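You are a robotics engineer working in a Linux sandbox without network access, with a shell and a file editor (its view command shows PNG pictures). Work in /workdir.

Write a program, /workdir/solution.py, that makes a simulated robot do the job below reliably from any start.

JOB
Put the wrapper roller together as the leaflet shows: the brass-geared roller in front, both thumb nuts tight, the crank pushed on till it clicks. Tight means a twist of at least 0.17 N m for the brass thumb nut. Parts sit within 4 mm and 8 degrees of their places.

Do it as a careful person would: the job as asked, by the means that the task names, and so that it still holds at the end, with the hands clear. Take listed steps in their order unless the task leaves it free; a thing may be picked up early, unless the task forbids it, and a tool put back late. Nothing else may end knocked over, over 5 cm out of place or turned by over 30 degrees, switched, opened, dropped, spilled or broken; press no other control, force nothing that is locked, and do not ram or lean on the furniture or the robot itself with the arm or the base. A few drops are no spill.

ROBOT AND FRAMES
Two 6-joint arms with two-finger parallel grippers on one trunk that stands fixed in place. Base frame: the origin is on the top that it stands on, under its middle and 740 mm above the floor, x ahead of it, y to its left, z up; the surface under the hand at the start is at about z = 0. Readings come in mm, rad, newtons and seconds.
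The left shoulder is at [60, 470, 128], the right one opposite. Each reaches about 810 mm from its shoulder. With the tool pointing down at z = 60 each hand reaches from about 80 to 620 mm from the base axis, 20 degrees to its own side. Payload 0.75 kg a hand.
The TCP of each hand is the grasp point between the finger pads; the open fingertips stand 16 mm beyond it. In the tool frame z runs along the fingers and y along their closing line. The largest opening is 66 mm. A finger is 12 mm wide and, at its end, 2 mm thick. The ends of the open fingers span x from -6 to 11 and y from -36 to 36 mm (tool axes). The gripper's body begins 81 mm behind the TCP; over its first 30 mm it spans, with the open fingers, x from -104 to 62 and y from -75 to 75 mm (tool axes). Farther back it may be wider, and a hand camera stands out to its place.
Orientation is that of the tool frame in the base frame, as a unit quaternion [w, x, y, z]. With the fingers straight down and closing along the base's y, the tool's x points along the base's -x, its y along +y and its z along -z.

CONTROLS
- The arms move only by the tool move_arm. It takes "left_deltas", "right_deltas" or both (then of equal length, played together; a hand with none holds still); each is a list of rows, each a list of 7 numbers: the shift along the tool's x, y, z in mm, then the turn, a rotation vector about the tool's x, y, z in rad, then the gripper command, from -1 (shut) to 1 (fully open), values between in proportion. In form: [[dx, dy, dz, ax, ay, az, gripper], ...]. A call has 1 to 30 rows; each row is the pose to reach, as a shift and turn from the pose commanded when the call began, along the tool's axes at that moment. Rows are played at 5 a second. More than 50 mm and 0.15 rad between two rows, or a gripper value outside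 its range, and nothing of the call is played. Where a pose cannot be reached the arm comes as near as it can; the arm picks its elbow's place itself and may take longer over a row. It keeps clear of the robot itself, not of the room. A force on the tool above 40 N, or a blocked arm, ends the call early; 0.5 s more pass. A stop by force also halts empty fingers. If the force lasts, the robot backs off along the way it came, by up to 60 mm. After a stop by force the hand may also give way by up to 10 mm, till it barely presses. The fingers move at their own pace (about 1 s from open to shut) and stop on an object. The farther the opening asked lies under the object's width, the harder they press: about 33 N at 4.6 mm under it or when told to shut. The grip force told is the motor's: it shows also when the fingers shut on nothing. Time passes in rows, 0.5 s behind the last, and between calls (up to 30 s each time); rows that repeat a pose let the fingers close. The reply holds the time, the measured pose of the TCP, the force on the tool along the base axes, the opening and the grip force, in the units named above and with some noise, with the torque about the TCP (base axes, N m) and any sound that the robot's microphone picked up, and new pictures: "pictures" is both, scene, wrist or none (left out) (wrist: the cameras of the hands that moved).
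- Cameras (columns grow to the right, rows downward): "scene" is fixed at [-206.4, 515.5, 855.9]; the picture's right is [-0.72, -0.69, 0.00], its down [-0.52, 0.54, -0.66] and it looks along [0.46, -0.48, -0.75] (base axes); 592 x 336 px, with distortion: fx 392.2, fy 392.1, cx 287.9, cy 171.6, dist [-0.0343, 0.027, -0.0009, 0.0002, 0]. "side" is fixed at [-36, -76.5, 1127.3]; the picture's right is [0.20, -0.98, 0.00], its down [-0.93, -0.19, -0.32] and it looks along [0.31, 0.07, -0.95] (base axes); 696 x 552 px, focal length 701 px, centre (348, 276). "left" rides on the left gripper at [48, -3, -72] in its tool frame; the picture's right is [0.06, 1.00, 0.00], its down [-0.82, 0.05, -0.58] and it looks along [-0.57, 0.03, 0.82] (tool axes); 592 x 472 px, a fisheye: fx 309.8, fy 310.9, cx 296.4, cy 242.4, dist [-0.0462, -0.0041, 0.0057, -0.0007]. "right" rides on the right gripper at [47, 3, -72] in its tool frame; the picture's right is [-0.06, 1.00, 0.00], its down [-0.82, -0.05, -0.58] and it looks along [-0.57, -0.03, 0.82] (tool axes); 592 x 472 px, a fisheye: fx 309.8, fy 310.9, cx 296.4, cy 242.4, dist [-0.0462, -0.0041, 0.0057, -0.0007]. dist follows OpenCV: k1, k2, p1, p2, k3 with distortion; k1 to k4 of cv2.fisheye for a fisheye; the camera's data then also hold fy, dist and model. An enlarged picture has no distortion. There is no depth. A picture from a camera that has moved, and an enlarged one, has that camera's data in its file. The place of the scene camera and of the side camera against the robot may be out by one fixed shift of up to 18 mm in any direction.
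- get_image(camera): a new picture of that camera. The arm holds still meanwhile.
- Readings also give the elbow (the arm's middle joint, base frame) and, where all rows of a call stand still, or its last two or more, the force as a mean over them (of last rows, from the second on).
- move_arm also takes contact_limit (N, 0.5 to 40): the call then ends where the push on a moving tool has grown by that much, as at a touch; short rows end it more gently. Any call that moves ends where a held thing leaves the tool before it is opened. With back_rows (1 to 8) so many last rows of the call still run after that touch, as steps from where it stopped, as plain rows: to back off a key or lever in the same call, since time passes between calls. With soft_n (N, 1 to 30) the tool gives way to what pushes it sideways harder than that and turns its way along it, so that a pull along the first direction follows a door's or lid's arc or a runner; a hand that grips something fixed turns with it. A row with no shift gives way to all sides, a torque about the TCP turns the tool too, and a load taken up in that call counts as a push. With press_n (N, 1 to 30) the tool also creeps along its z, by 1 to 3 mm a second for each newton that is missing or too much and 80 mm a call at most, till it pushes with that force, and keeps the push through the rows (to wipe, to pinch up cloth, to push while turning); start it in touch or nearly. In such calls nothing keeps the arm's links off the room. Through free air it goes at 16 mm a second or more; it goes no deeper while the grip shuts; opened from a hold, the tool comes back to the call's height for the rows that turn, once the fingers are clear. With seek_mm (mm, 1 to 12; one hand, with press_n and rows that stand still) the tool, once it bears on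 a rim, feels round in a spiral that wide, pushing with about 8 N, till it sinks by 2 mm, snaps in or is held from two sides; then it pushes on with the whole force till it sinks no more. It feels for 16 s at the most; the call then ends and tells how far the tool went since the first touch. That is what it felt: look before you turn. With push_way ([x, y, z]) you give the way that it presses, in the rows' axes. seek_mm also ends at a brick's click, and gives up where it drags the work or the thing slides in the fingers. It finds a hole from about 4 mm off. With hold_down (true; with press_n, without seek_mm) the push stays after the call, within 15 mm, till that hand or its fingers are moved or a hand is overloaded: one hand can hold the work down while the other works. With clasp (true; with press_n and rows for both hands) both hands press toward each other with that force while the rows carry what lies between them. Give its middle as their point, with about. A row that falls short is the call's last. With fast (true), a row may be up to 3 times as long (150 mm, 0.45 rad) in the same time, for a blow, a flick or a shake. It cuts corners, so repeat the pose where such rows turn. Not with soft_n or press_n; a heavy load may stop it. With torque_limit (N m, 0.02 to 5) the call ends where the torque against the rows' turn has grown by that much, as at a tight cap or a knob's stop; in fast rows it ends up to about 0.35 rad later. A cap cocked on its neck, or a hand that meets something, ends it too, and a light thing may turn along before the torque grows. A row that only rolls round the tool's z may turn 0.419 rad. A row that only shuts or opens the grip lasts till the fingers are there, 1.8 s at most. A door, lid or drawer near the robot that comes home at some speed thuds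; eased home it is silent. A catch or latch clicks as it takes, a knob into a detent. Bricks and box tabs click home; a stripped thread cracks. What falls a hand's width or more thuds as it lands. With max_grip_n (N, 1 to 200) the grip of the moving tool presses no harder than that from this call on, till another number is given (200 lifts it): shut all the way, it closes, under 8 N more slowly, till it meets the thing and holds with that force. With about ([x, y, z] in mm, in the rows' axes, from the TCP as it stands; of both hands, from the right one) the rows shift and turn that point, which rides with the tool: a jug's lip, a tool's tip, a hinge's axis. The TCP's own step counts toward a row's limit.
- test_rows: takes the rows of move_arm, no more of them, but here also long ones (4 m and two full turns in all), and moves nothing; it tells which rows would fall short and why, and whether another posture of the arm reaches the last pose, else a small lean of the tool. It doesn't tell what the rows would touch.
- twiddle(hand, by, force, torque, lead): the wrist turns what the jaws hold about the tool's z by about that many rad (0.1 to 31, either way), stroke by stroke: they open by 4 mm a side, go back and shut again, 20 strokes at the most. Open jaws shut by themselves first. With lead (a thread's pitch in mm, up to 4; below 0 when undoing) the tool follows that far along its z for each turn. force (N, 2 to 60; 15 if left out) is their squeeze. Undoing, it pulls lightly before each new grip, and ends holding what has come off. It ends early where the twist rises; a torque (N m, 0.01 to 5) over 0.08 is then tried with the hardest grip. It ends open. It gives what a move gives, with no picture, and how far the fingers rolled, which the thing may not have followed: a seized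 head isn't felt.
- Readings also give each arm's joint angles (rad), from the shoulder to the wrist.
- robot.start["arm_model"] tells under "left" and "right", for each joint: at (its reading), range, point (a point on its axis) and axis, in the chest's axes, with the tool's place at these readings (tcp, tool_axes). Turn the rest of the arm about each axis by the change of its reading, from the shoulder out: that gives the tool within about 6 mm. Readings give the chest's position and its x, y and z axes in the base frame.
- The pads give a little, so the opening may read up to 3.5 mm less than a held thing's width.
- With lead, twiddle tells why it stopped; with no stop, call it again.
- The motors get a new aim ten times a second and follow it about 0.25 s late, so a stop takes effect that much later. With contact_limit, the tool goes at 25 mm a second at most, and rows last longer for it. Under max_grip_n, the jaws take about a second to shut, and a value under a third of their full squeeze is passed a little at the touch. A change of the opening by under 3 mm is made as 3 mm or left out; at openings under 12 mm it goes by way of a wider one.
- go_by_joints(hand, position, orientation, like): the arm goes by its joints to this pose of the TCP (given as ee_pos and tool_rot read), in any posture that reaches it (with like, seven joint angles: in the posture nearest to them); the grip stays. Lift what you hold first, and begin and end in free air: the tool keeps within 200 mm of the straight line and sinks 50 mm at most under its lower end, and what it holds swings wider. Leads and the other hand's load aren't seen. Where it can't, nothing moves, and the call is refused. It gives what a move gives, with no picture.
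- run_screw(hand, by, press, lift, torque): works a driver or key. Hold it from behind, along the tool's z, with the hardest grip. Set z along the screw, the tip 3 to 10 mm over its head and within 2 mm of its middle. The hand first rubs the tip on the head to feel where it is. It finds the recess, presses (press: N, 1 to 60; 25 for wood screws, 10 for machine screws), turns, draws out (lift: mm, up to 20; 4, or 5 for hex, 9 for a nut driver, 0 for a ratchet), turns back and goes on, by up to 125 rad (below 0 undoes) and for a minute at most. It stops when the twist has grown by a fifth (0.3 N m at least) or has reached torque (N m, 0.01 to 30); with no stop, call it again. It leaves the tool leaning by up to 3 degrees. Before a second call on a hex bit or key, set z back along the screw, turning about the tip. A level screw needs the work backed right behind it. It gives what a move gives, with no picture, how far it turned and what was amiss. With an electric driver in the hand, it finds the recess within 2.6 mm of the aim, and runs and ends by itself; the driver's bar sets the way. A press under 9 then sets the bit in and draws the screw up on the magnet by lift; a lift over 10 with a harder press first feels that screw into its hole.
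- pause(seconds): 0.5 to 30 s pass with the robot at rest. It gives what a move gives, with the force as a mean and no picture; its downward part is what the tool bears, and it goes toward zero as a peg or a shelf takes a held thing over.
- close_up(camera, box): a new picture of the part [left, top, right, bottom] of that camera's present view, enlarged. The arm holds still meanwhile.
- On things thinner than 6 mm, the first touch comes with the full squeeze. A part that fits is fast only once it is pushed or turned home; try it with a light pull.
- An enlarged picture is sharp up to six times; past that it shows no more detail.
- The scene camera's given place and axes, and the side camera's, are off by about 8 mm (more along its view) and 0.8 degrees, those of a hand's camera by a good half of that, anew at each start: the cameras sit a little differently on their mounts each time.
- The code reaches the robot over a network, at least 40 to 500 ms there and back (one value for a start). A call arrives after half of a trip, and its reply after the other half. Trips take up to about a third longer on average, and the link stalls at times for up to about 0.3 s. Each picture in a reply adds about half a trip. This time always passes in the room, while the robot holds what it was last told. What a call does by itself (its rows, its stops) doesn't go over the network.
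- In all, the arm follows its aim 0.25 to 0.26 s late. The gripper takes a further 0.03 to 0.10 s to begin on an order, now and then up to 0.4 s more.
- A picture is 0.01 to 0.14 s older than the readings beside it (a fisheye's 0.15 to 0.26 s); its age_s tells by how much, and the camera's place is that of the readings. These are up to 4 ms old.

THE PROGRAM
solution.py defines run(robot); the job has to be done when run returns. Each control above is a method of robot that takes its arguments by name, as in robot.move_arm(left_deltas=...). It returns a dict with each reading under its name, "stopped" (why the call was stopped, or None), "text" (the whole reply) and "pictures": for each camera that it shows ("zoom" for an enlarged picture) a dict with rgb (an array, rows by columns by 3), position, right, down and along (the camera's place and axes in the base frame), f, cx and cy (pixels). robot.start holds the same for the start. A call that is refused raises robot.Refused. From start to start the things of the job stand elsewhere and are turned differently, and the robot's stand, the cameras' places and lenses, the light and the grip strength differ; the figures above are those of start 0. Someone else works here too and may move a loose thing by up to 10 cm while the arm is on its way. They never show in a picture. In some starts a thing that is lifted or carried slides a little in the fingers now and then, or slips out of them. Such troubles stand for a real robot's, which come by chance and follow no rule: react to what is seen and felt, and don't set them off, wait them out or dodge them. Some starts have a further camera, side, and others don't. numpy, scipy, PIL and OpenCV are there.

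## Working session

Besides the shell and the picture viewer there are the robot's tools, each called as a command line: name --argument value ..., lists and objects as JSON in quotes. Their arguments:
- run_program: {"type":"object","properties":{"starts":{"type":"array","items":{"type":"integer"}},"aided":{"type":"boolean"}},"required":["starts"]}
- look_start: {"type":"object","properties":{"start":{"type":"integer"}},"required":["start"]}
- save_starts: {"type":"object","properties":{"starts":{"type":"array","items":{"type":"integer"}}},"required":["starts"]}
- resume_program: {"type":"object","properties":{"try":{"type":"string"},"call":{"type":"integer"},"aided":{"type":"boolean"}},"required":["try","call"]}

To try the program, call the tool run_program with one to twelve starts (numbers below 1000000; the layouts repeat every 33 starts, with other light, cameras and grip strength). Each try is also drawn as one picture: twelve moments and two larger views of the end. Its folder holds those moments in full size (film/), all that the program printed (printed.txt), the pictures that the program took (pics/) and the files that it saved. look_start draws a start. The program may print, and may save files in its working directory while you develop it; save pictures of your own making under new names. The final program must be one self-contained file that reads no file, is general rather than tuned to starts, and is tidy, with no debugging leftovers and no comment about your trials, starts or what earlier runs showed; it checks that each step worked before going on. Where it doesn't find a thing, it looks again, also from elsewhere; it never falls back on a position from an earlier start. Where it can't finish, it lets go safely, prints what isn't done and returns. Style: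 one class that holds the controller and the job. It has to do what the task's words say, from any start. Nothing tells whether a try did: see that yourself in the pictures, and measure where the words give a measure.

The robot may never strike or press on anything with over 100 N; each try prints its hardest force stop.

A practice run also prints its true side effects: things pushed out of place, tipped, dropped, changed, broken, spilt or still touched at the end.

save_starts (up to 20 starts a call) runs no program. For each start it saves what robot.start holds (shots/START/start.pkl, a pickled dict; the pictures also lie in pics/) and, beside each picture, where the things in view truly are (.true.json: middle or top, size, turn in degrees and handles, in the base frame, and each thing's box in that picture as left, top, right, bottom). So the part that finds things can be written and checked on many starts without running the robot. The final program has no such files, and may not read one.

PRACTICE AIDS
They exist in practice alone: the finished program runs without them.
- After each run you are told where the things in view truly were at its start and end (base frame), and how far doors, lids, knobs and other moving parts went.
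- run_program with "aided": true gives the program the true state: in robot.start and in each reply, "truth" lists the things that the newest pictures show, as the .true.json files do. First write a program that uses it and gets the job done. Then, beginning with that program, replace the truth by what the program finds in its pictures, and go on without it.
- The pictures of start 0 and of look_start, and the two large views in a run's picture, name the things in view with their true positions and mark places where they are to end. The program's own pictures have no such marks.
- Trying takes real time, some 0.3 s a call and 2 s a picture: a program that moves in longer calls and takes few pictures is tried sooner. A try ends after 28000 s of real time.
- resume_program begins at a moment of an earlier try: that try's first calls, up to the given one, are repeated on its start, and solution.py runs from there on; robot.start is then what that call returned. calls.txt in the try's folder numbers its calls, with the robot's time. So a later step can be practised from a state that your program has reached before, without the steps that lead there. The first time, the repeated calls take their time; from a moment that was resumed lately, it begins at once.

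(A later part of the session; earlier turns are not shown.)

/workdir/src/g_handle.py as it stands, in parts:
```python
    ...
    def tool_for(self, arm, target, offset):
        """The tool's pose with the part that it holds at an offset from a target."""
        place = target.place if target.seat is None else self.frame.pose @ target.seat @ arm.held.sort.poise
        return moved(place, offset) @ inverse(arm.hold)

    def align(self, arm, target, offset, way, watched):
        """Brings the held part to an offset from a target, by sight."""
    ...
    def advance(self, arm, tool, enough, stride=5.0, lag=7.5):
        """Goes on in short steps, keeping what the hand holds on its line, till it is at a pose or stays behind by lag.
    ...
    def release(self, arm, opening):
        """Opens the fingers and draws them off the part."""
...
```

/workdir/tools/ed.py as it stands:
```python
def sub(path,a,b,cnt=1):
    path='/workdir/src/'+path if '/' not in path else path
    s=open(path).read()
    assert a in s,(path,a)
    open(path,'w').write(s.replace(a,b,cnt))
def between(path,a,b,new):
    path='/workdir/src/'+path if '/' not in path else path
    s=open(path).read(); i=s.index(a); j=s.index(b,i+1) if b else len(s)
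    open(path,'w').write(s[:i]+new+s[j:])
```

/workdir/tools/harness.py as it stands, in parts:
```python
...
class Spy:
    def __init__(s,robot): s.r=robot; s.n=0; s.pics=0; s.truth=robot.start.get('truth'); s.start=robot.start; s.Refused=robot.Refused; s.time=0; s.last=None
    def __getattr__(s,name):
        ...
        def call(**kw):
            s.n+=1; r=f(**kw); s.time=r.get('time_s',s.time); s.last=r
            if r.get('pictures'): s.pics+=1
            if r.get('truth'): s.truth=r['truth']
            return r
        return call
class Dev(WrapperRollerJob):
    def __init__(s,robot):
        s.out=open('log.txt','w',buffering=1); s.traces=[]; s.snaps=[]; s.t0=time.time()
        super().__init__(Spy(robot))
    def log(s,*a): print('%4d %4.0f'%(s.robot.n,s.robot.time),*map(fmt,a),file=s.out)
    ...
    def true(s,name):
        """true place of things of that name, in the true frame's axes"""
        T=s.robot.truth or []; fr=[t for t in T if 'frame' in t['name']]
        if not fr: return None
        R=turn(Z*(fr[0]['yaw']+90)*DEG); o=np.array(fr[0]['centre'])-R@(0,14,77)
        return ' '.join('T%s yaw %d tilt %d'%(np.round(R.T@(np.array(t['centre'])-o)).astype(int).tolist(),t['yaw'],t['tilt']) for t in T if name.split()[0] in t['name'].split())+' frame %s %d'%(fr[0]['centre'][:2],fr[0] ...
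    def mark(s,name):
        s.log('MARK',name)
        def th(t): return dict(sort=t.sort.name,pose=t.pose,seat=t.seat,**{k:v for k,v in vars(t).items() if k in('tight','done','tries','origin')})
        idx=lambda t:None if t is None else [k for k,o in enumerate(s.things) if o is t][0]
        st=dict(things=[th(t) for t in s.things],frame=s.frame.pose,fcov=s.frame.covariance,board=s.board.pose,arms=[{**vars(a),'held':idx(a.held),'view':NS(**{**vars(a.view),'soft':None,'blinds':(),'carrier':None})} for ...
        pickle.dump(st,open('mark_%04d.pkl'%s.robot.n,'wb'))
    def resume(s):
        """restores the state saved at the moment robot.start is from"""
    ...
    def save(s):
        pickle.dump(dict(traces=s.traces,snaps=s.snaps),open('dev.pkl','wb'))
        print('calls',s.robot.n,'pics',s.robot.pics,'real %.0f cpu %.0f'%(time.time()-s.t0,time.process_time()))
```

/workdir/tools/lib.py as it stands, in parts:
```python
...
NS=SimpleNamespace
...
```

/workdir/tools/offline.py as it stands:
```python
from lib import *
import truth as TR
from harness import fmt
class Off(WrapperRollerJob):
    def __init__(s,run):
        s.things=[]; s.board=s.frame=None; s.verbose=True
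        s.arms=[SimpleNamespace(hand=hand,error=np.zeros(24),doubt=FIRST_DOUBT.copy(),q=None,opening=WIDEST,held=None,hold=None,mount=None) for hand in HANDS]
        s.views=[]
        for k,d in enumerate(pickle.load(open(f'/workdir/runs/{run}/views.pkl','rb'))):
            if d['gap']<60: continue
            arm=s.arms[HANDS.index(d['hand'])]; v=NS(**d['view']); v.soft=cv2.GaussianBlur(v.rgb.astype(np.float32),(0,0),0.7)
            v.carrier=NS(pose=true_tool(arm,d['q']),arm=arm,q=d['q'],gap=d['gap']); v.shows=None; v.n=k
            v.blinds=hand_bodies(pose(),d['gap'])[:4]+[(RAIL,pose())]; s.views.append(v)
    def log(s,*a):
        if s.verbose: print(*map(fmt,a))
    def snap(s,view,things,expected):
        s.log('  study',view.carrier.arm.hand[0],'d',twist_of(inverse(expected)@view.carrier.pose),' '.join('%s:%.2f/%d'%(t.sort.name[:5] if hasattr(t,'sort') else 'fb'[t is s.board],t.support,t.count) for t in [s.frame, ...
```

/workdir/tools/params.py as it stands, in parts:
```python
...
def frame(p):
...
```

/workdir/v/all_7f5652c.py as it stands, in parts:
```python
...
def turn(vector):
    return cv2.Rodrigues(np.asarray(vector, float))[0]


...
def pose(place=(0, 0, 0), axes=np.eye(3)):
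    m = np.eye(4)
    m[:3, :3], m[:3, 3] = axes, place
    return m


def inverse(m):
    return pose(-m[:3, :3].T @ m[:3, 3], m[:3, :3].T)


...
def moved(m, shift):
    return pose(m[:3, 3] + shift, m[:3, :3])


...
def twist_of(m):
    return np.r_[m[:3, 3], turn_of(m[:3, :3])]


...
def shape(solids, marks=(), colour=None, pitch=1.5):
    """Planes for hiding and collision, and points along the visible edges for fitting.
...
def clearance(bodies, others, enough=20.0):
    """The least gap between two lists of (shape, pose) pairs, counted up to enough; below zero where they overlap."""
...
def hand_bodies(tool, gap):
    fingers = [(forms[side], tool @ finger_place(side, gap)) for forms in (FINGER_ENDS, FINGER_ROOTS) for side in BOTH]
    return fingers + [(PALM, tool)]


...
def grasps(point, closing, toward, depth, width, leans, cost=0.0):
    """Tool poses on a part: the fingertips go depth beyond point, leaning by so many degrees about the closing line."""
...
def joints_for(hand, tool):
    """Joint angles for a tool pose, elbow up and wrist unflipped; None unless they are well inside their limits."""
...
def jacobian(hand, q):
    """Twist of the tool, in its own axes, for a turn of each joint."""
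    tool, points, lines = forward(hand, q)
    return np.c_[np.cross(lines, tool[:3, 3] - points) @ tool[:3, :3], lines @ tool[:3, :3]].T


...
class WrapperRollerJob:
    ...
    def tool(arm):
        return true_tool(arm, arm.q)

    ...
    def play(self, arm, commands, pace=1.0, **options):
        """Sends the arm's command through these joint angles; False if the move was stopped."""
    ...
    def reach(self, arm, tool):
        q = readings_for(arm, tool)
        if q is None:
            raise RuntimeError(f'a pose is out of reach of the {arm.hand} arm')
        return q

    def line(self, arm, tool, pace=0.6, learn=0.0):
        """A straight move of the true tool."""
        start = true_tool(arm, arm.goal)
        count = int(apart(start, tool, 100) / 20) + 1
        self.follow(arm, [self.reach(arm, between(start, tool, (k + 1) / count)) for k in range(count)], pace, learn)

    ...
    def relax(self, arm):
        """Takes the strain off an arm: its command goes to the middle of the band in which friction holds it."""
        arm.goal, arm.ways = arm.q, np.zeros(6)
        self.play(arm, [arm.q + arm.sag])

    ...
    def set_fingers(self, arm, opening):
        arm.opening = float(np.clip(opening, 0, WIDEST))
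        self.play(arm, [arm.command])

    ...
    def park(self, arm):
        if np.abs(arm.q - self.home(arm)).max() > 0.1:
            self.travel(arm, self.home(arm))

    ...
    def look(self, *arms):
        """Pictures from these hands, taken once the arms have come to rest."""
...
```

View /workdir/v/a.png

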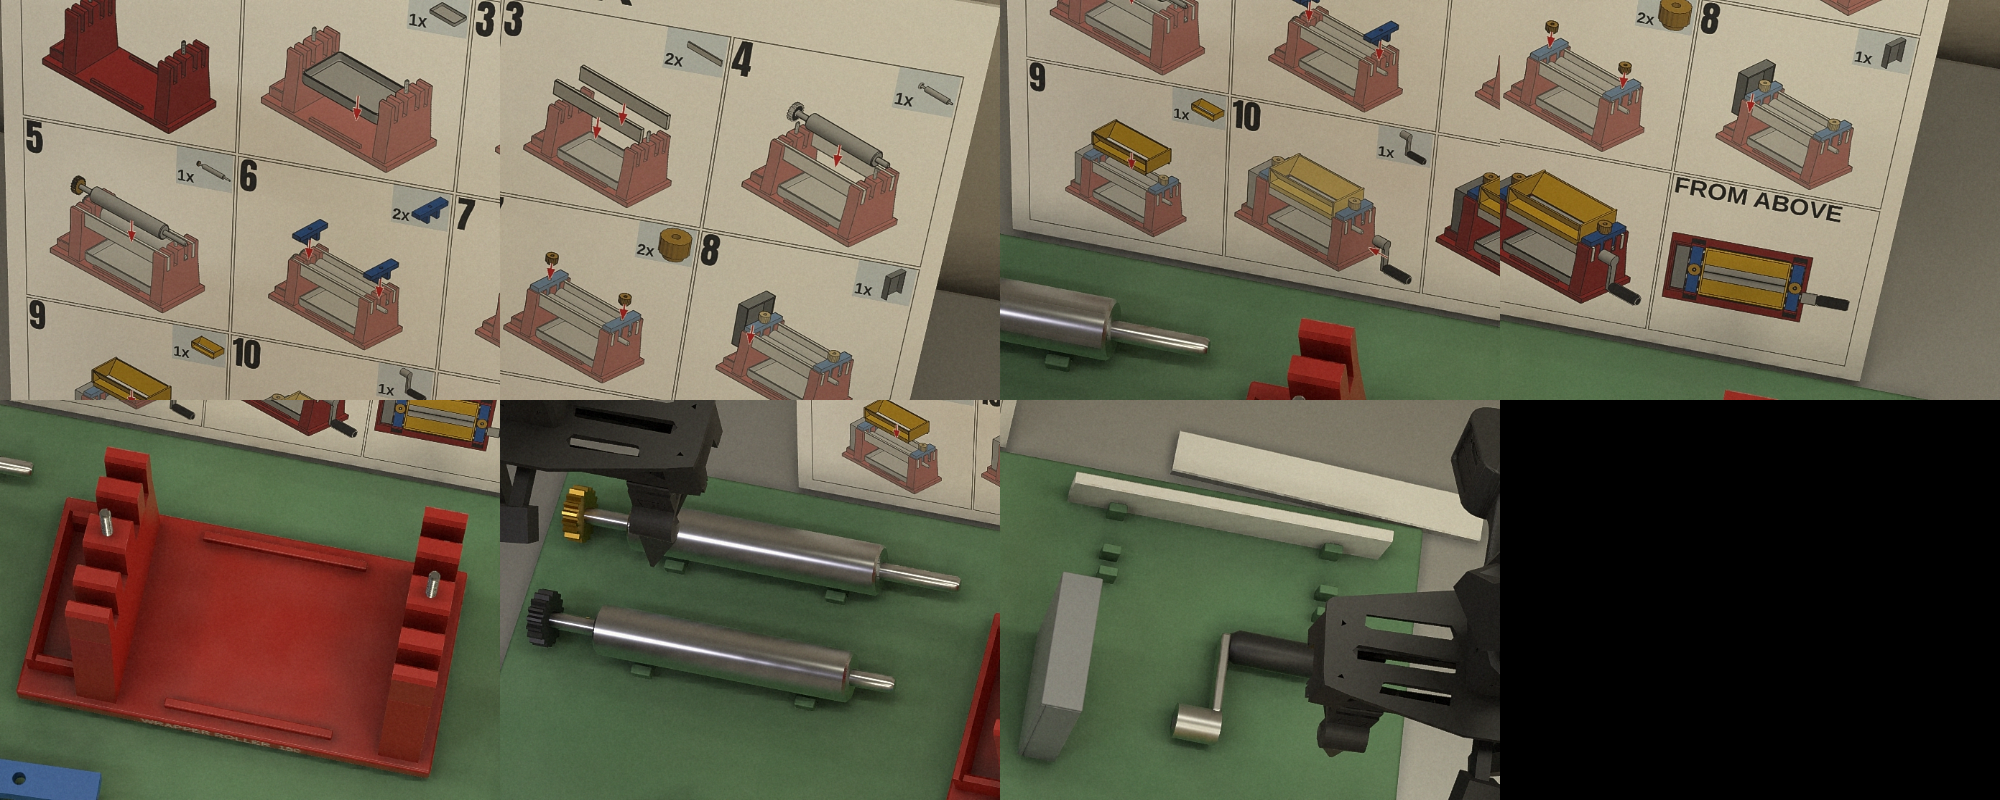

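```bash
cd /workdir && python3 -c "
import cv2,numpy as np
im=cv2.imread('runs/005_start0/pics/005_zoom.png'); print(im.shape)
h,w=im.shape[:2]
c=im[int(h*0.42):int(h*0.85),int(w*0.0):int(w*0.75)]
cv2.imwrite('v/a.png',cv2.resize(c,None,fx=3.6,fy=3.6,interpolation=cv2.INTER_CUBIC))
"
```

```text
(552, 696, 3)
```

View /workdir/v/a.png

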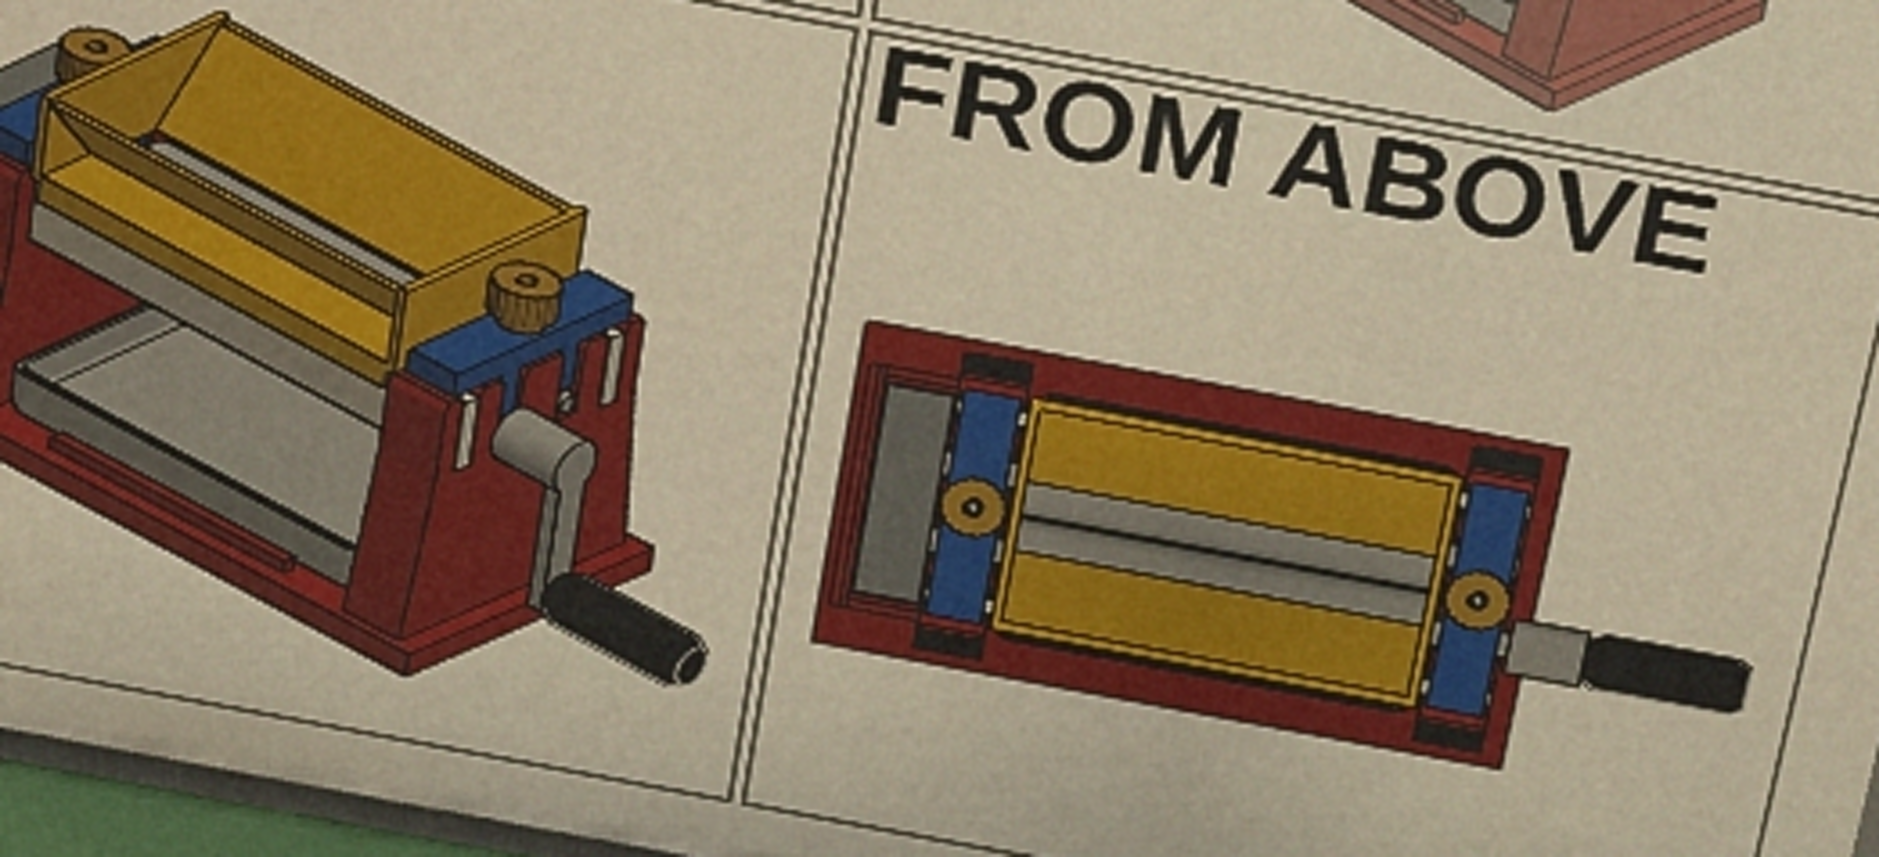

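```bash
cd /workdir && cat tools/lib.py tools/frommark.py tools/plantest.py; cat > /tmp/ct.py <<'E'
import sys; sys.path.insert(0,'/workdir/tools')
from lib import *
K=np.array([92,260,215,73,128,9])*1000.
obs=[(FRAME,pose()),(STUDS,pose()),(BOARD,pose())]+[(k.form,s) for k in (PAN,BAR,IDLER,BLOCK,GUARD,HOPPER) for s in k.seats]+[(NUT.form,moved(s,-Z*THREAD)) for s in NUT.seats]
plate=shape([CRANK.form.solids[1],CRANK.form.solids[2]],pitch=0.7)
for y,lean in [(-13,0),(-11,0),(-11,10),(-9,10),(-9,15),(-7,15),(-7,20),(-6,25),(-5,30)]:
  for sgn in (1,):
    hs=grasps((0,y,0),Z,-X,7,22,[lean,-lean])
    for h in hs:
        if h.tool[1,2]<-1e-6 or (lean==0 and h is hs[2]) or (lean==0 and h is hs[3]): continue
        own=min(clearance(hand_bodies(h.tool,g),[(plate,pose())]) for g in (22,36))
        row=[]
        for ang in range(-180,1,15):
            place=pose((-ROLLER_X,-102,ROLLER_Z),turn(Y*ang*DEG)); tool=place@h.tool
            c=min(clearance(hand_bodies(tool,g),obs) for g in (22,32))
            ok=''.join('+' if joints_for('right',moved(tool,(*o,0))) is not None and joints_for('right',moved(tool,np.array((*o,0))-26*Y)) is not None else '-' for o in ((415,0),(415,-50),(365,-50)))
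            row.append('%4.0f%s'%(c,ok))
        print(y,lean,'cam%+d'%np.sign(h.tool[1,0]),'own %.1f'%own,' '.join(row))
print(list(range(-180,1,15)))
E
python3 /tmp/ct.py
```

```text
"""loads the source pieces into one namespace"""
import glob,pickle,sys,os,time
_src=''.join(open(_f).read() for _f in sorted(glob.glob('/workdir/src/*.py')))
_name='/workdir/v/all_%x.py'%(hash(len(_src))^__import__('zlib').crc32(_src.encode()))
if not os.path.exists(_name): open(_name,'w').write(_src)
exec(compile(_src,_name,'exec'))
sys.path.insert(0,'/workdir/tools')
from mont import montage
NS=SimpleNamespace
np.set_printoptions(precision=2,suppress=True,linewidth=200)
def q2R(q): return Rotation.from_quat([q[1],q[2],q[3],q[0]]).as_matrix()
def draw(view,things,scale=1,sets=None,screens=()):
    im=cv2.resize(view.rgb[...,::-1].copy(),None,fx=scale,fy=scale,interpolation=cv2.INTER_CUBIC)
    for t in things:
        e=visible_edges(view,t,[o for o in (*things,*screens) if o is not t],4/scale)
        if not len(e.index): continue
        find_edges(e,3); ok=np.max((np.abs(e.offset)<1+np.hypot(.5,.25*view.f/e.distance)[:,None])*e.weight,axis=1)>.15
        for p,o in zip(pixels(view,e.rays@camera_of(view)[:3,:3]),ok):
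            x,y=np.round((p+.5)*scale-.5).astype(int); im[y:y+1+(scale<1.5)*0+1,x:x+2]=(255,255,0) if o else (255,0,255)
    return im
def load(run): return pickle.load(open(glob.glob(f'/workdir/runs/{run}*/log.pkl')[0],'rb'))
"""job(run, n): a Dev job in the state of a mark, without a robot"""
import sys; sys.path.insert(0,'/workdir/tools')
from harness import *
def job(run,n):
    st=pickle.load(open(glob.glob('/workdir/runs/%s*/mark_%04d.pkl'%(run,n))[0],'rb'))
    s=Dev.__new__(Dev); s.robot=NS(n=n,time=0,truth=None); s.out=sys.stdout; s.snaps=[]; s.traces=[]; s.last_place=None
    K={k.name:k for k in LEAFLET_ORDER}
    s.things=[NS(**{'tight':False,'origin':t['pose'],**t,'sort':K[t['sort']],'form':K[t['sort']].form}) for t in st['things']]
    s.frame=NS(form=FRAME,pose=st['frame'],covariance=st['fcov'],support=0,count=0); s.board=NS(form=BOARD,pose=st['board'],support=0,count=0)
    s.arms=[NS(**{**a,'held':None if a['held'] is None else s.things[a['held']]}) for a in st['arms']]
    return s
from show import snapview
def survey_of(run):
    """job after bearings, and the survey views"""
    d=glob.glob('/workdir/runs/%s*'%run)[0]; n=int(sorted(glob.glob(d+'/mark_*.pkl'))[0][-8:-4]); s=job(run,n)
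    S={x['n']:x for x in pickle.load(open(d+'/dev.pkl','rb'))['snaps'] if x['n']<=n}
    return s,[snapview(d,x)[0] for x in S.values()]
import sys; sys.path.insert(0,'/workdir/tools')
from offline import *
def world(s):
    j=Off.__new__(Off); j.things=[]; j.verbose=False
    j.arms=[NS(hand=hand,error=np.zeros(24),q=None,opening=WIDEST,held=None,hold=None) for hand in HANDS]
    T=TR.things(s); fr=[t for t in T if 'frame' in t['name']][0]
    o=np.array(fr['centre'])-(0,14,77); j.frame=NS(form=FRAME,pose=pose(o)); j.board=NS(form=BOARD,pose=pose(o))
    K={'pan':PAN,'bar':BAR,'drive':DRIVE,'idler':IDLER,'block':BLOCK,'nut':NUT,'guard':GUARD,'hopper':HOPPER,'crank':CRANK}
    for t in T:
        k=[v for n,v in K.items() if n in t['name'].split()]
        if not k: continue
        k=k[0]; R=turn(Z*(t['yaw']+90)*DEG)
        if k in(DRIVE,IDLER): R=np.eye(3)
        elif k is CRANK: R=turn(-Y*90*DEG)
        elif t['tilt']>60: R=R@turn((Y if k is BAR else X)*90*DEG)
        P=pose(np.array(t['centre'])-R@k.form.centre,R)
        j.things.append(NS(sort=k,form=k.form,pose=P,seat=None,tilt=t['tilt']))
    return j
if __name__=='__main__':
  for s in map(int,sys.argv[1:]):
    j=world(s); out=[]; t0=time.time()
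    for sort in LEAFLET_ORDER:
        for th in [t for t in j.things if t.sort is sort]:
            txt=sort.name[:4]+':'
            for leg in range(3):
                th.origin=th.pose; p=j.plan(th,functools.partial(j.choose,th))
                if not p: txt+='FAIL'; break
                tl=p.leave.target.place@p.hold.tool
                txt+='%s%.1f/%d%s '%(p.arm.hand[0],p.cost,np.degrees(np.arccos(-tl[2,2])),'d%d'%p.leave.drop if p.leave.drop else '')
                th.pose=p.leave.target.place; th.seat=p.leave.target.seat
                if th.seat is not None: break
            if th.seat is None: th.seat=j.seat_targets(sort)[0].seat; th.pose=j.frame.pose@th.seat
            out.append(txt.strip())
    print(s,j.frame.pose[:2,3].astype(int),' | '.join(out),'%.0fs'%(time.time()-t0),flush=True)
-13 0 cam-1 own 1.5   -7+++   -5+++   -5+++   -5+++   -6+++   -6+++   -3+++   -2+++   -1+++   -1--+   -3---   -4---   -7---
-13 0 cam+1 own -0.1   -1+++   -1+++   -0+++   -0--+   -1+++   -2+++   -2+++   -1+++   -2+++   -3--+   -3---   -3---   -3---
-11 0 cam-1 own 3.5   -7+++   -6+++   -6+++   -7+++   -8+++   -7+++   -4+++   -3+++   -3+++   -1--+   -3---   -5---   -7---
-11 0 cam+1 own 1.4   -3+++   -2+++   -0+++   -2--+   -2+++   -3+++   -1+++   -2+++   -4+++   -5--+   -5---   -5---   -5---
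-11 10 cam-1 own 1.0   -1+++   -0+++   -0+++   -1+++   -1+++   -0+++   -2+++   -0+++   -2+++   -2+++   -1--+   -1---   -2---
-11 10 cam+1 own -0.7    4+++    4+++    3+++    4--+    4+++    2+++   -1+++    2+++   -2+++   -3+++   -3--+   -3---   -3---
-9 10 cam-1 own 3.0   -3+++   -2+++   -2+++   -2+++   -3+++   -2+++   -1+++   -0+++   -4+++   -3+++   -1--+   -2---   -4---
-9 10 cam+1 own 1.0    2+++    2+++    2+++    2--+    2+++    0+++   -2+++    1+++   -3+++   -5+++   -5--+   -5---   -5---
-9 15 cam-1 own 1.7    1+++    0+++    1+++    1+++    1+++    1+++    1+++    1+++   -1+++   -1+++   -1--+   -1---   -1---
-9 15 cam+1 own -0.3    4+++    4+++    4+++    4-++    3+++    3+++    2+++    3+++    1+++   -1+++   -1--+   -0---   -1---
-7 15 cam-1 own 2.7   -1+++   -1+++   -1+++   -1+++   -1+++   -1+++   -1+++   -0+++   -1+++   -1+++   -1--+   -0---   -2---
-7 15 cam+1 own 1.1    2+++    2+++    2+++    2-++    1+++    1+++    0+++    1+++   -0+++   -1+++   -1--+   -1---   -1---
-7 20 cam-1 own 1.7    1+++    1+++    1+++    1+-+    1+++    1+++    1+++    1+++    1+++    2+++    2+++    2--+    2---
-7 20 cam+1 own -0.1    2+-+    2+++    2+++    2+-+    2+++    1+++    1+++    1+++    1+++    2+++    2+++    2--+    2---
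-6 25 cam-1 own 1.1    1--+    1+-+    1+++    1---    1+++    1+++    1+++    1+++    1+++    1+++    1+++    1--+    1---
-6 25 cam+1 own -0.7    1--+    1+-+    1+++    1---    1++-    1+++    1+++    1+++    1+++    1+++    1+++    1--+    1---
-5 30 cam-1 own 0.9    1---    1---    1+-+    1---    0---    0+++    0+++    0+++    1+++    1+++    1+++    1+++    1--+
-5 30 cam+1 own -1.5    0---    0---    0---    0---    0---    0+++    0+++    0+++    0+++    0+++    0+++    0+++    0--+
[-180, -165, -150, -135, -120, -105, -90, -75, -60, -45, -30, -15, 0]
```

```bash
cd /workdir && cat > solution.py <<'E'
import sys; sys.path.insert(0,'/workdir/tools')
from harness import *
K=np.array([92,260,215,73,128,9])*1000.
def run(robot):
    s=Dev(robot); s.resume(); arm=s.arms[1]
    try:
        way=s.frame.pose[:3,1]
        s.log('hold',inverse(arm.hold), inverse(s.frame.pose)@s.tool(arm)@arm.hold)
        seat=pose((-ROLLER_X,-104,ROLLER_Z),turn(-135*DEG*Y))
        target=NS(seat=seat,place=s.frame.pose@seat)
        s.line(arm,s.tool_for(arm,target,-way*32),0.5,learn=0.7)
        s.align(arm,target,-way*26,way,True)
        s.log('   ',s.true('crank'),s.true('drive'))
        s.log('short',s.advance(arm,s.tool_for(arm,target,0*way),4,4,5))
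        tool=s.tool_for(arm,target,0*way)
        s.look(s.arms[0]); s.log('   ',s.true('crank'),s.true('drive'))
        for f in range(3,37,3):
            gone=(s.tool(arm)[:3,3]-tool[:3,3])@way
            q=s.reach(arm,moved(tool,way*gone))
            s.play(arm,[q+arm.sag+arm.ways*SLACK+jacobian('right',q)[:3].T@(f*way@tool[:3,:3])/K],0.3)
            r=s.reply
            extra=[l for l in r['text'].split('\n') if not l.startswith(('left','right','time','chest'))]
            s.log('push',f,s.tool(arm)[:3,3]-tool[:3,3],r[arm.hand+'_ft_force'],arm.gap,extra,[(k,r[k]) for k in r if not k.startswith(('left','right','time','chest','text','truth'))] if extra else '')
            if r['stopped']: break
            if extra or f%9==0: s.look(s.arms[0]); s.log('   ',s.true('crank'),s.true('drive'))
            if extra: break
        s.relax(arm); s.look(*s.arms); s.log('   ',s.true('crank'),s.true('drive'))
        s.release(arm,36); s.set_fingers(arm,66)
        for k in range(3):
            s.look(*s.arms); s.log('   ',s.true('crank'),s.true('drive')); s.log([t for t in s.robot.truth if 'crank' in t['name']])
    except Exception: s.log(traceback.format_exc()[-500:])
    finally: s.save()
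E
```

```text
(no output)
```

resume_program --try "029_start7" --call 676 --aided true

```text
start 7: the program ran to its end; ended at 1340 s after 55 calls; force stops 0; side effects: none; picture: runs/032_start7/film.png
truly, at the start (base frame, mm): steel flour pan middle [212.0, 306.0, 17.0], turned 17.0 degrees; white wiper bar middle [515.0, -290.0, 23.0], turned -90.0 degrees; drive roller middle [490.0, 281.0, 25.0], turned 0.0 degrees; blue bearing block middle [274.0, -15.0, 23.0], turned -99.0 degrees; white wiper bar middle [489.0, -336.0, 23.0], turned 88.0 degrees; idler roller middle [420.0, 292.0, 25.0], turned 0.0 degrees; blue bearing block middle [127.0, 80.0, 15.0], turned 104.0 degrees; yellow hopper middle [255.0, -294.0, 30.0], turned -169.0 degrees; grey gear guard middle [375.0, -195.0, 58.0], turned -90.0 degrees; brass thumb nut middle [262.0, -59.0, 17.0], turned 14.0 degrees; brass thumb nut middle [275.0, -155.0, 17.0], turned -90.0 degrees; crank middle [400.0, -317.0, 19.0], turned 0.0 degrees; red roller frame middle [415.0, 14.0, 77.0], turned -90.0 degrees; green drying board middle [385.0, 0.0, 11.0], turned -90.0 degrees; wrapper roller leaflet middle [637.0, 0.0, 133.0], turned -90.0 degrees
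truly, at the end (base frame, mm): steel flour pan middle [415.0, 1.0, 31.0], turned -90.0 degrees; white wiper bar middle [452.0, 2.0, 105.0], turned -90.0 degrees; drive roller middle [399.0, -2.0, 98.0], turned -180.0 degrees; blue bearing block middle [413.0, 91.0, 118.0], turned -89.0 degrees; white wiper bar middle [377.0, 2.0, 105.0], turned 90.0 degrees; idler roller middle [430.0, 6.0, 98.0], turned -180.0 degrees; blue bearing block middle [415.0, -90.0, 118.0], turned -91.0 degrees; yellow hopper middle [415.0, 1.0, 134.0], turned -89.0 degrees; grey gear guard middle [414.0, 116.0, 71.0], turned -90.0 degrees; brass thumb nut middle [413.0, 91.0, 142.0], turned -101.0 degrees; brass thumb nut middle [415.0, -89.0, 142.0], turned -46.0 degrees; crank middle [407.0, -144.0, 47.0], turned -2.0 degrees; red roller frame middle [414.0, 15.0, 77.0], turned -90.0 degrees; green drying board middle [385.0, 1.0, 11.0], turned -90.0 degrees; wrapper roller leaflet middle [637.0, 0.0, 133.0], turned -90.0 degrees
calls 731 pics 16 real 141 cpu 2
```

```bash
cd /workdir && grep -v "study" runs/032_start7/log.txt | cut -c1-330
```

```text
 676 1275 resumed /workdir/runs/029_start7/mark_0676.pkl crank aligned
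 676 1275 hold [7.9 -8.7 0.2 62.1 -81.8 -80.2] [-16.0 -129.4 98.3 0.1 -89.9 0.2]
 681 1284   hold [-0.4 -0.4 0.6 -3.5 -2.7 1.7] 21.00 at [5.2 -173.9 121.0 4.9 -132.2 -3.4] T[3, -174, 122] yaw -1 tilt 93 frame [414.0, 15.0] -89
 683 1289   align 8.04 0.43
 686 1290   hold [0.0 -0.2 -0.1 -0.7 0.3 -0.0] 21.00 at [4.7 -172.8 118.0 -0.1 -134.5 0.5] T[3, -173, 119] yaw 1 tilt 89 frame [414.0, 15.0] -89
 687 1293   align 0.70 0.51
 687 1293     T[2, -173, 118] yaw 0 tilt 89 frame [414.0, 15.0] -89 T[-15, -5, 98] yaw 0 tilt 90 frame [414.0, 15.0] -89
 688 1294     step 22.01 [-0.55 -0.09 0.59] [0.03 0.00 0.22] [-3.40 -6.00 -1.70]
 689 1295     step 18.01 [0.11 -0.43 0.31] [0.33 0.00 -0.13] [-3.80 -6.30 0.10]
 690 1296     step 14.01 [-0.49 -0.51 -0.07] [0.31 0.00 -0.36] [-3.40 -5.90 -0.60]
 691 1298     step 10.01 [-0.21 -0.50 -0.61] [0.60 0.01 -0.36] [-3.30 -7.10 -0.70]
 692 1299     step 6.01 [-0.18 -0.39 -0.42] [0.76 0.01 -0.09] [-3.10 -5.50 -0.10]
 693 1300     step 2.01 [0.72 -0.57 -0.08] [0.89 0.01 0.10] [-2.90 -7.00 1.00]
 694 1301     step -0.08 [0.95 -2.83 -0.15] [0.57 0.01 0.07] [-5.20 -11.40 1.00]
 695 1302     step -2.34 [1.04 -5.01 -0.33] [0.20 0.00 -0.03] [-6.60 -12.90 2.20]
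 695 1302 short 2.68
 697 1303     T[4, -149, 118] yaw 1 tilt 89 frame [414.0, 15.0] -89 T[-15, -5, 98] yaw 1 tilt 90 frame [414.0, 15.0] -89
 698 1305 push 3 [1.84 -1.90 -0.02] [0.70 -4.30 -0.10] 20.40 [] 
 699 1306 push 6 [1.70 -1.08 0.15] [1.70 -5.90 -2.00] 20.40 [] 
 700 1307 push 9 [1.71 -0.69 0.45] [1.70 -10.80 -0.70] 20.40 [] 
 702 1308     T[5, -146, 117] yaw 1 tilt 89 frame [414.0, 15.0] -89 T[-15, -3, 98] yaw 0 tilt 90 frame [414.0, 15.0] -89
 703 1310 push 12 [0.93 -0.26 -0.36] [1.40 -13.90 -4.50] 20.40 [] 
 704 1311 push 15 [1.05 -0.10 -0.20] [0.40 -20.80 -3.60] 20.40 [] 
 705 1312 push 18 [1.23 0.14 0.11] [-1.10 -22.50 -0.80] 20.40 [] 
 707 1313     T[5, -146, 116] yaw 1 tilt 90 frame [414.0, 15.0] -89 T[-15, -3, 98] yaw 0 tilt 90 frame [414.0, 15.0] -89
 708 1315 push 21 [1.28 0.26 0.12] [-1.30 -24.10 0.80] 20.40 [] 
 709 1316 push 24 [1.24 0.22 0.21] [-2.60 -29.90 -1.70] 20.40 [] 
 710 1317 push 27 [1.50 0.12 0.21] [-2.90 -32.10 0.50] 20.40 [] 
 712 1318     T[5, -146, 117] yaw 1 tilt 90 frame [414.0, 15.0] -89 T[-15, -3, 98] yaw 0 tilt 90 frame [414.0, 15.0] -89
 713 1320 push 30 [1.45 0.16 0.20] [-1.00 -31.80 -2.20] 20.40 [] 
 714 1321 push 33 [1.48 0.28 0.23] [1.70 -34.50 -5.50] 20.40 [] 
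 715 1322 stopped right stopped in row 1 (right hand): the arm was blocked (hand on the other arm); the commanded pose is now the measured one
 715 1322 push 36 [1.98 0.48 -0.05] [1.10 1.70 0.30] 20.40 [stops so far: 1 stopped in row 1 (right hand): the arm was blocked (hand on the other arm); the commanded pose is now the measured one] [[stopped stopped in row 1 (right hand): the arm was blocked (hand on the other arm); the commanded pose is now the measured one] [sto
 719 1325     T[8, -148, 116] yaw 1 tilt 89 frame [414.0, 15.0] -90 T[-15, -3, 98] yaw 0 tilt 90 frame [414.0, 15.0] -90
 725 1334     T[-7, -145, 47] yaw -2 tilt 90 frame [414.0, 15.0] -90 T[-15, -3, 98] yaw -180 tilt 90 frame [414.0, 15.0] -90
 725 1334 [{'name': 'crank', 'centre': [407.0, -144.0, 47.0], 'size': [78.0, 22.0, 85.0], 'yaw': -2.0, 'tilt': 90, 'foot_top_z': [7.0, 87.0]}]
 728 1336     T[-7, -145, 47] yaw -2 tilt 90 frame [414.0, 15.0] -90 T[-15, -3, 98] yaw -180 tilt 90 frame [414.0, 15.0] -90
 728 1336 [{'name': 'crank', 'centre': [407.0, -144.0, 47.0], 'size': [78.0, 22.0, 85.0], 'yaw': -2.0, 'tilt': 90, 'foot_top_z': [7.0, 87.0]}]
 731 1338     T[-7, -145, 47] yaw -2 tilt 90 frame [414.0, 15.0] -90 T[-15, -3, 98] yaw -180 tilt 90 frame [414.0, 15.0] -90
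 731 1338 [{'name': 'crank', 'centre': [407.0, -144.0, 47.0], 'size': [78.0, 22.0, 85.0], 'yaw': -2.0, 'tilt': 90, 'foot_top_z': [7.0, 87.0]}]
```

View /workdir/runs/032_start7/film.png

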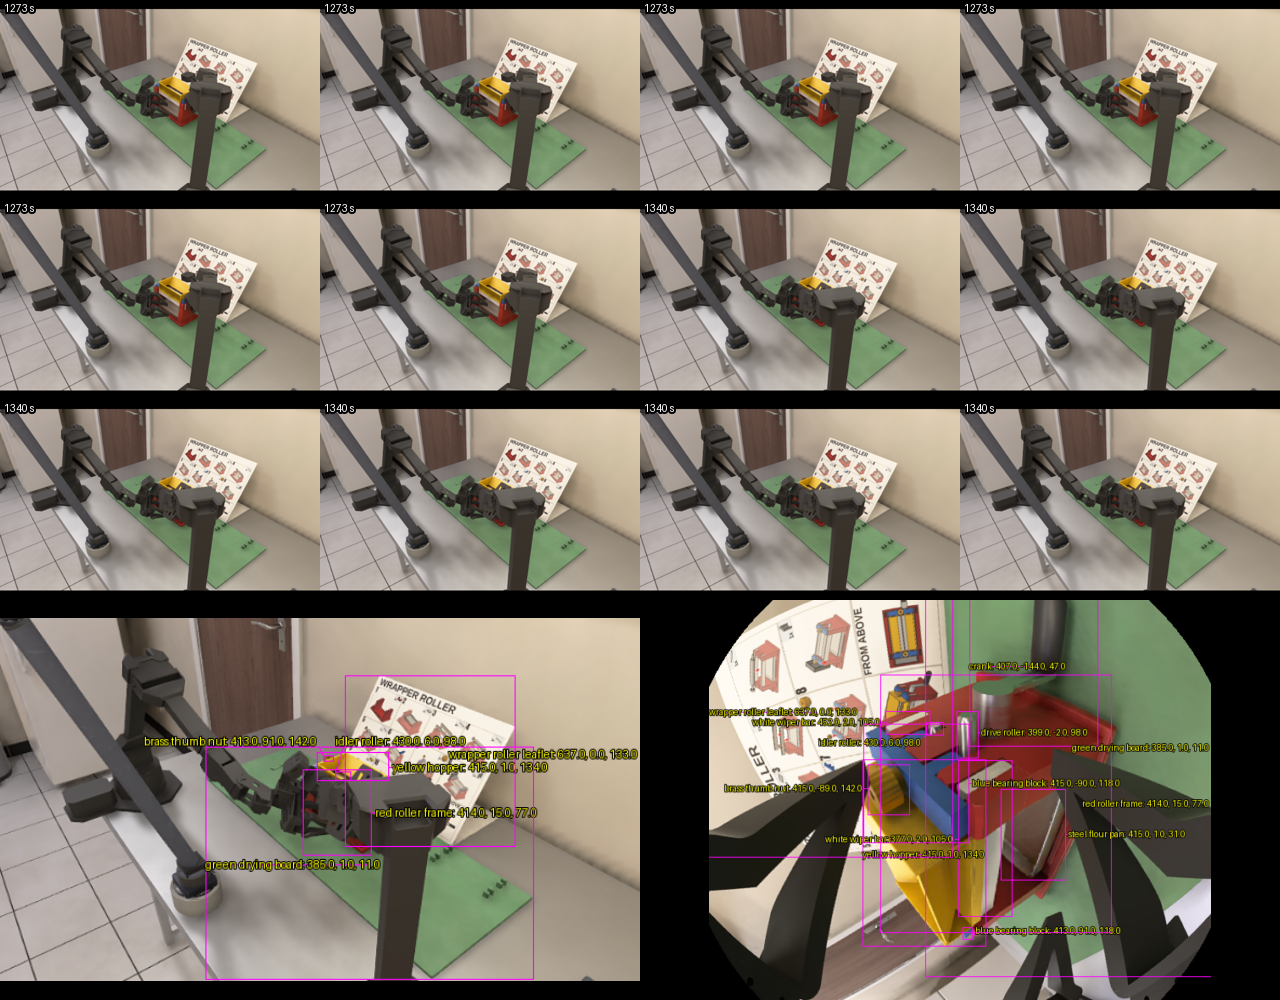

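```bash
cd /workdir && ls runs/032_start7/*.png && python3 -c "
import cv2,numpy as np
ims=[cv2.imread('runs/032_start7/look%04d.png'%n) for n in (685,686,697,712,718,719,724,725)]
ims=[cv2.resize(i,None,fx=0.84,fy=0.84) for i in ims]
cv2.imwrite('v/a.png',np.vstack([np.hstack(ims[:4]),np.hstack(ims[4:])]))
"
```

```text
runs/032_start7/film.png
runs/032_start7/look0680.png
runs/032_start7/look0681.png
runs/032_start7/look0685.png
runs/032_start7/look0686.png
runs/032_start7/look0697.png
runs/032_start7/look0702.png
runs/032_start7/look0707.png
runs/032_start7/look0712.png
runs/032_start7/look0718.png
runs/032_start7/look0719.png
runs/032_start7/look0724.png
runs/032_start7/look0725.png
runs/032_start7/look0727.png
runs/032_start7/look0728.png
runs/032_start7/look0730.png
runs/032_start7/look0731.png
```

View /workdir/v/a.png

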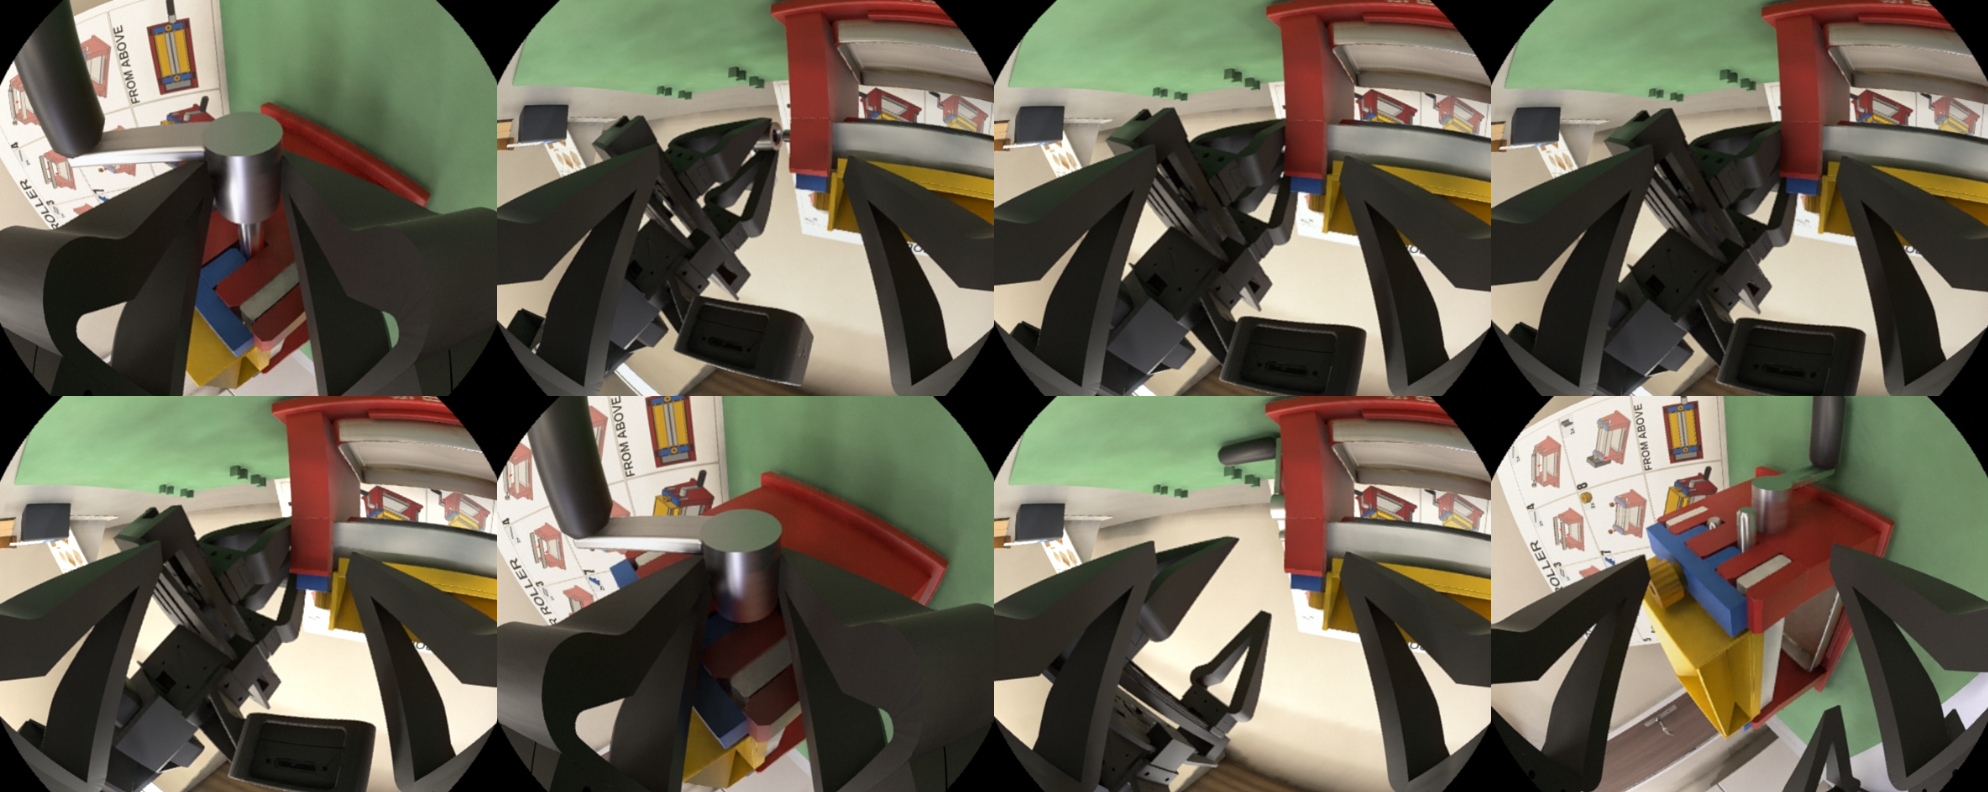

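```bash
cd /workdir && python3 - <<'E'
import sys; sys.path.insert(0,'tools')
from ed import *
sub('tools/harness.py',"            if r.get('pictures'): s.pics+=1\n","""            if r.get('pictures'): s.pics+=1
            odd=[l for l in r.get('text','').split('\\n') if l.split(':')[0] not in s.start and l.split(':')[0]!='stops so far']
            keys=[(k,r[k]) for k in r if k not in s.start and k!='stops so far']
            if (odd or keys) and name!='get_image': print('%4d %4.0f'%(s.n,s.time),'ODD',name,odd,keys,file=s.out)
""")
sub('tools/harness.py',"        super().__init__(Spy(robot))","        spy=Spy(robot); spy.out=s.out; super().__init__(spy)")
E
cat > solution.py <<'E'
import sys; sys.path.insert(0,'/workdir/tools')
from harness import *
K=np.array([92,260,215,73,128,9])*1000.
def run(robot):
    s=Dev(robot); s.resume(); arm=s.arms[1]
    try:
        s.log(list(robot.start))
        way=s.frame.pose[:3,1]
        s.park(s.arms[0])
        seat=pose((-ROLLER_X,-104,ROLLER_Z),turn(-125*DEG*Y))
        target=NS(seat=seat,place=s.frame.pose@seat)
        s.line(arm,s.tool_for(arm,target,-way*32),0.5,learn=0.7)
        s.align(arm,target,-way*26,way,False)
        s.log('   ',s.true('crank'),s.true('drive'))
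        s.log('short',s.advance(arm,s.tool_for(arm,target,0*way),4,4,5))
        tool=s.tool_for(arm,target,0*way)
        s.look(arm); s.log('   ',s.true('crank'),s.true('drive'))
        for f in range(6,37,3):
            gone=(s.tool(arm)[:3,3]-tool[:3,3])@way
            q=s.reach(arm,moved(tool,way*gone))
            s.play(arm,[q+arm.sag+arm.ways*SLACK+jacobian('right',q)[:3].T@(f*way@tool[:3,:3])/K],0.3)
            r=s.reply
            s.log('push',f,twist_of(inverse(tool)@s.tool(arm)),s.tool(arm)[:3,3]-tool[:3,3],r[arm.hand+'_ft_force'],arm.gap)
            if r['stopped'] or 'click' in r['text']: break
            if f%9==0: s.look(arm); s.log('   ',s.true('crank'),s.true('drive'))
        s.relax(arm); s.look(arm); s.log('   ',s.true('crank'),s.true('drive'))
        s.mark('pushed')
        s.set_fingers(arm,34)
        for k in range(3):
            s.look(arm); s.log('   ',s.true('crank'),s.true('drive'))
    except Exception: s.log(traceback.format_exc()[-500:])
    finally: s.save()
E
```

```text
(no output)
```

resume_program --try "029_start7" --call 676 --aided true

```text
start 7: the program ran to its end; ended at 1336 s after 47 calls; force stops 0; side effects: none; picture: runs/033_start7/film.png
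truly, at the start (base frame, mm): steel flour pan middle [212.0, 306.0, 17.0], turned 17.0 degrees; white wiper bar middle [515.0, -290.0, 23.0], turned -90.0 degrees; drive roller middle [490.0, 281.0, 25.0], turned 0.0 degrees; blue bearing block middle [274.0, -15.0, 23.0], turned -99.0 degrees; white wiper bar middle [489.0, -336.0, 23.0], turned 88.0 degrees; idler roller middle [420.0, 292.0, 25.0], turned 0.0 degrees; blue bearing block middle [127.0, 80.0, 15.0], turned 104.0 degrees; yellow hopper middle [255.0, -294.0, 30.0], turned -169.0 degrees; grey gear guard middle [375.0, -195.0, 58.0], turned -90.0 degrees; brass thumb nut middle [262.0, -59.0, 17.0], turned 14.0 degrees; brass thumb nut middle [275.0, -155.0, 17.0], turned -90.0 degrees; crank middle [400.0, -317.0, 19.0], turned 0.0 degrees; red roller frame middle [415.0, 14.0, 77.0], turned -90.0 degrees; green drying board middle [385.0, 0.0, 11.0], turned -90.0 degrees; wrapper roller leaflet middle [637.0, 0.0, 133.0], turned -90.0 degrees
truly, at the end (base frame, mm): steel flour pan middle [413.0, 3.0, 31.0], turned -91.0 degrees; white wiper bar middle [451.0, 3.0, 105.0], turned -90.0 degrees; drive roller middle [398.0, 1.0, 98.0], turned 180.0 degrees; blue bearing block middle [413.0, 94.0, 118.0], turned -90.0 degrees; white wiper bar middle [376.0, 5.0, 105.0], turned 90.0 degrees; idler roller middle [429.0, 8.0, 98.0], turned 180.0 degrees; blue bearing block middle [413.0, -87.0, 118.0], turned -92.0 degrees; yellow hopper middle [414.0, 3.0, 134.0], turned -90.0 degrees; grey gear guard middle [414.0, 119.0, 71.0], turned -91.0 degrees; brass thumb nut middle [414.0, 94.0, 142.0], turned -101.0 degrees; brass thumb nut middle [413.0, -86.0, 142.0], turned -47.0 degrees; crank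 middle [395.0, -144.0, 57.0], turned 53.0 degrees; red roller frame middle [413.0, 18.0, 77.0], turned -90.0 degrees; green drying board middle [385.0, 1.0, 11.0], turned -90.0 degrees; wrapper roller leaflet middle [637.0, 0.0, 133.0], turned -90.0 degrees
calls 723 pics 10 real 130 cpu 2
```

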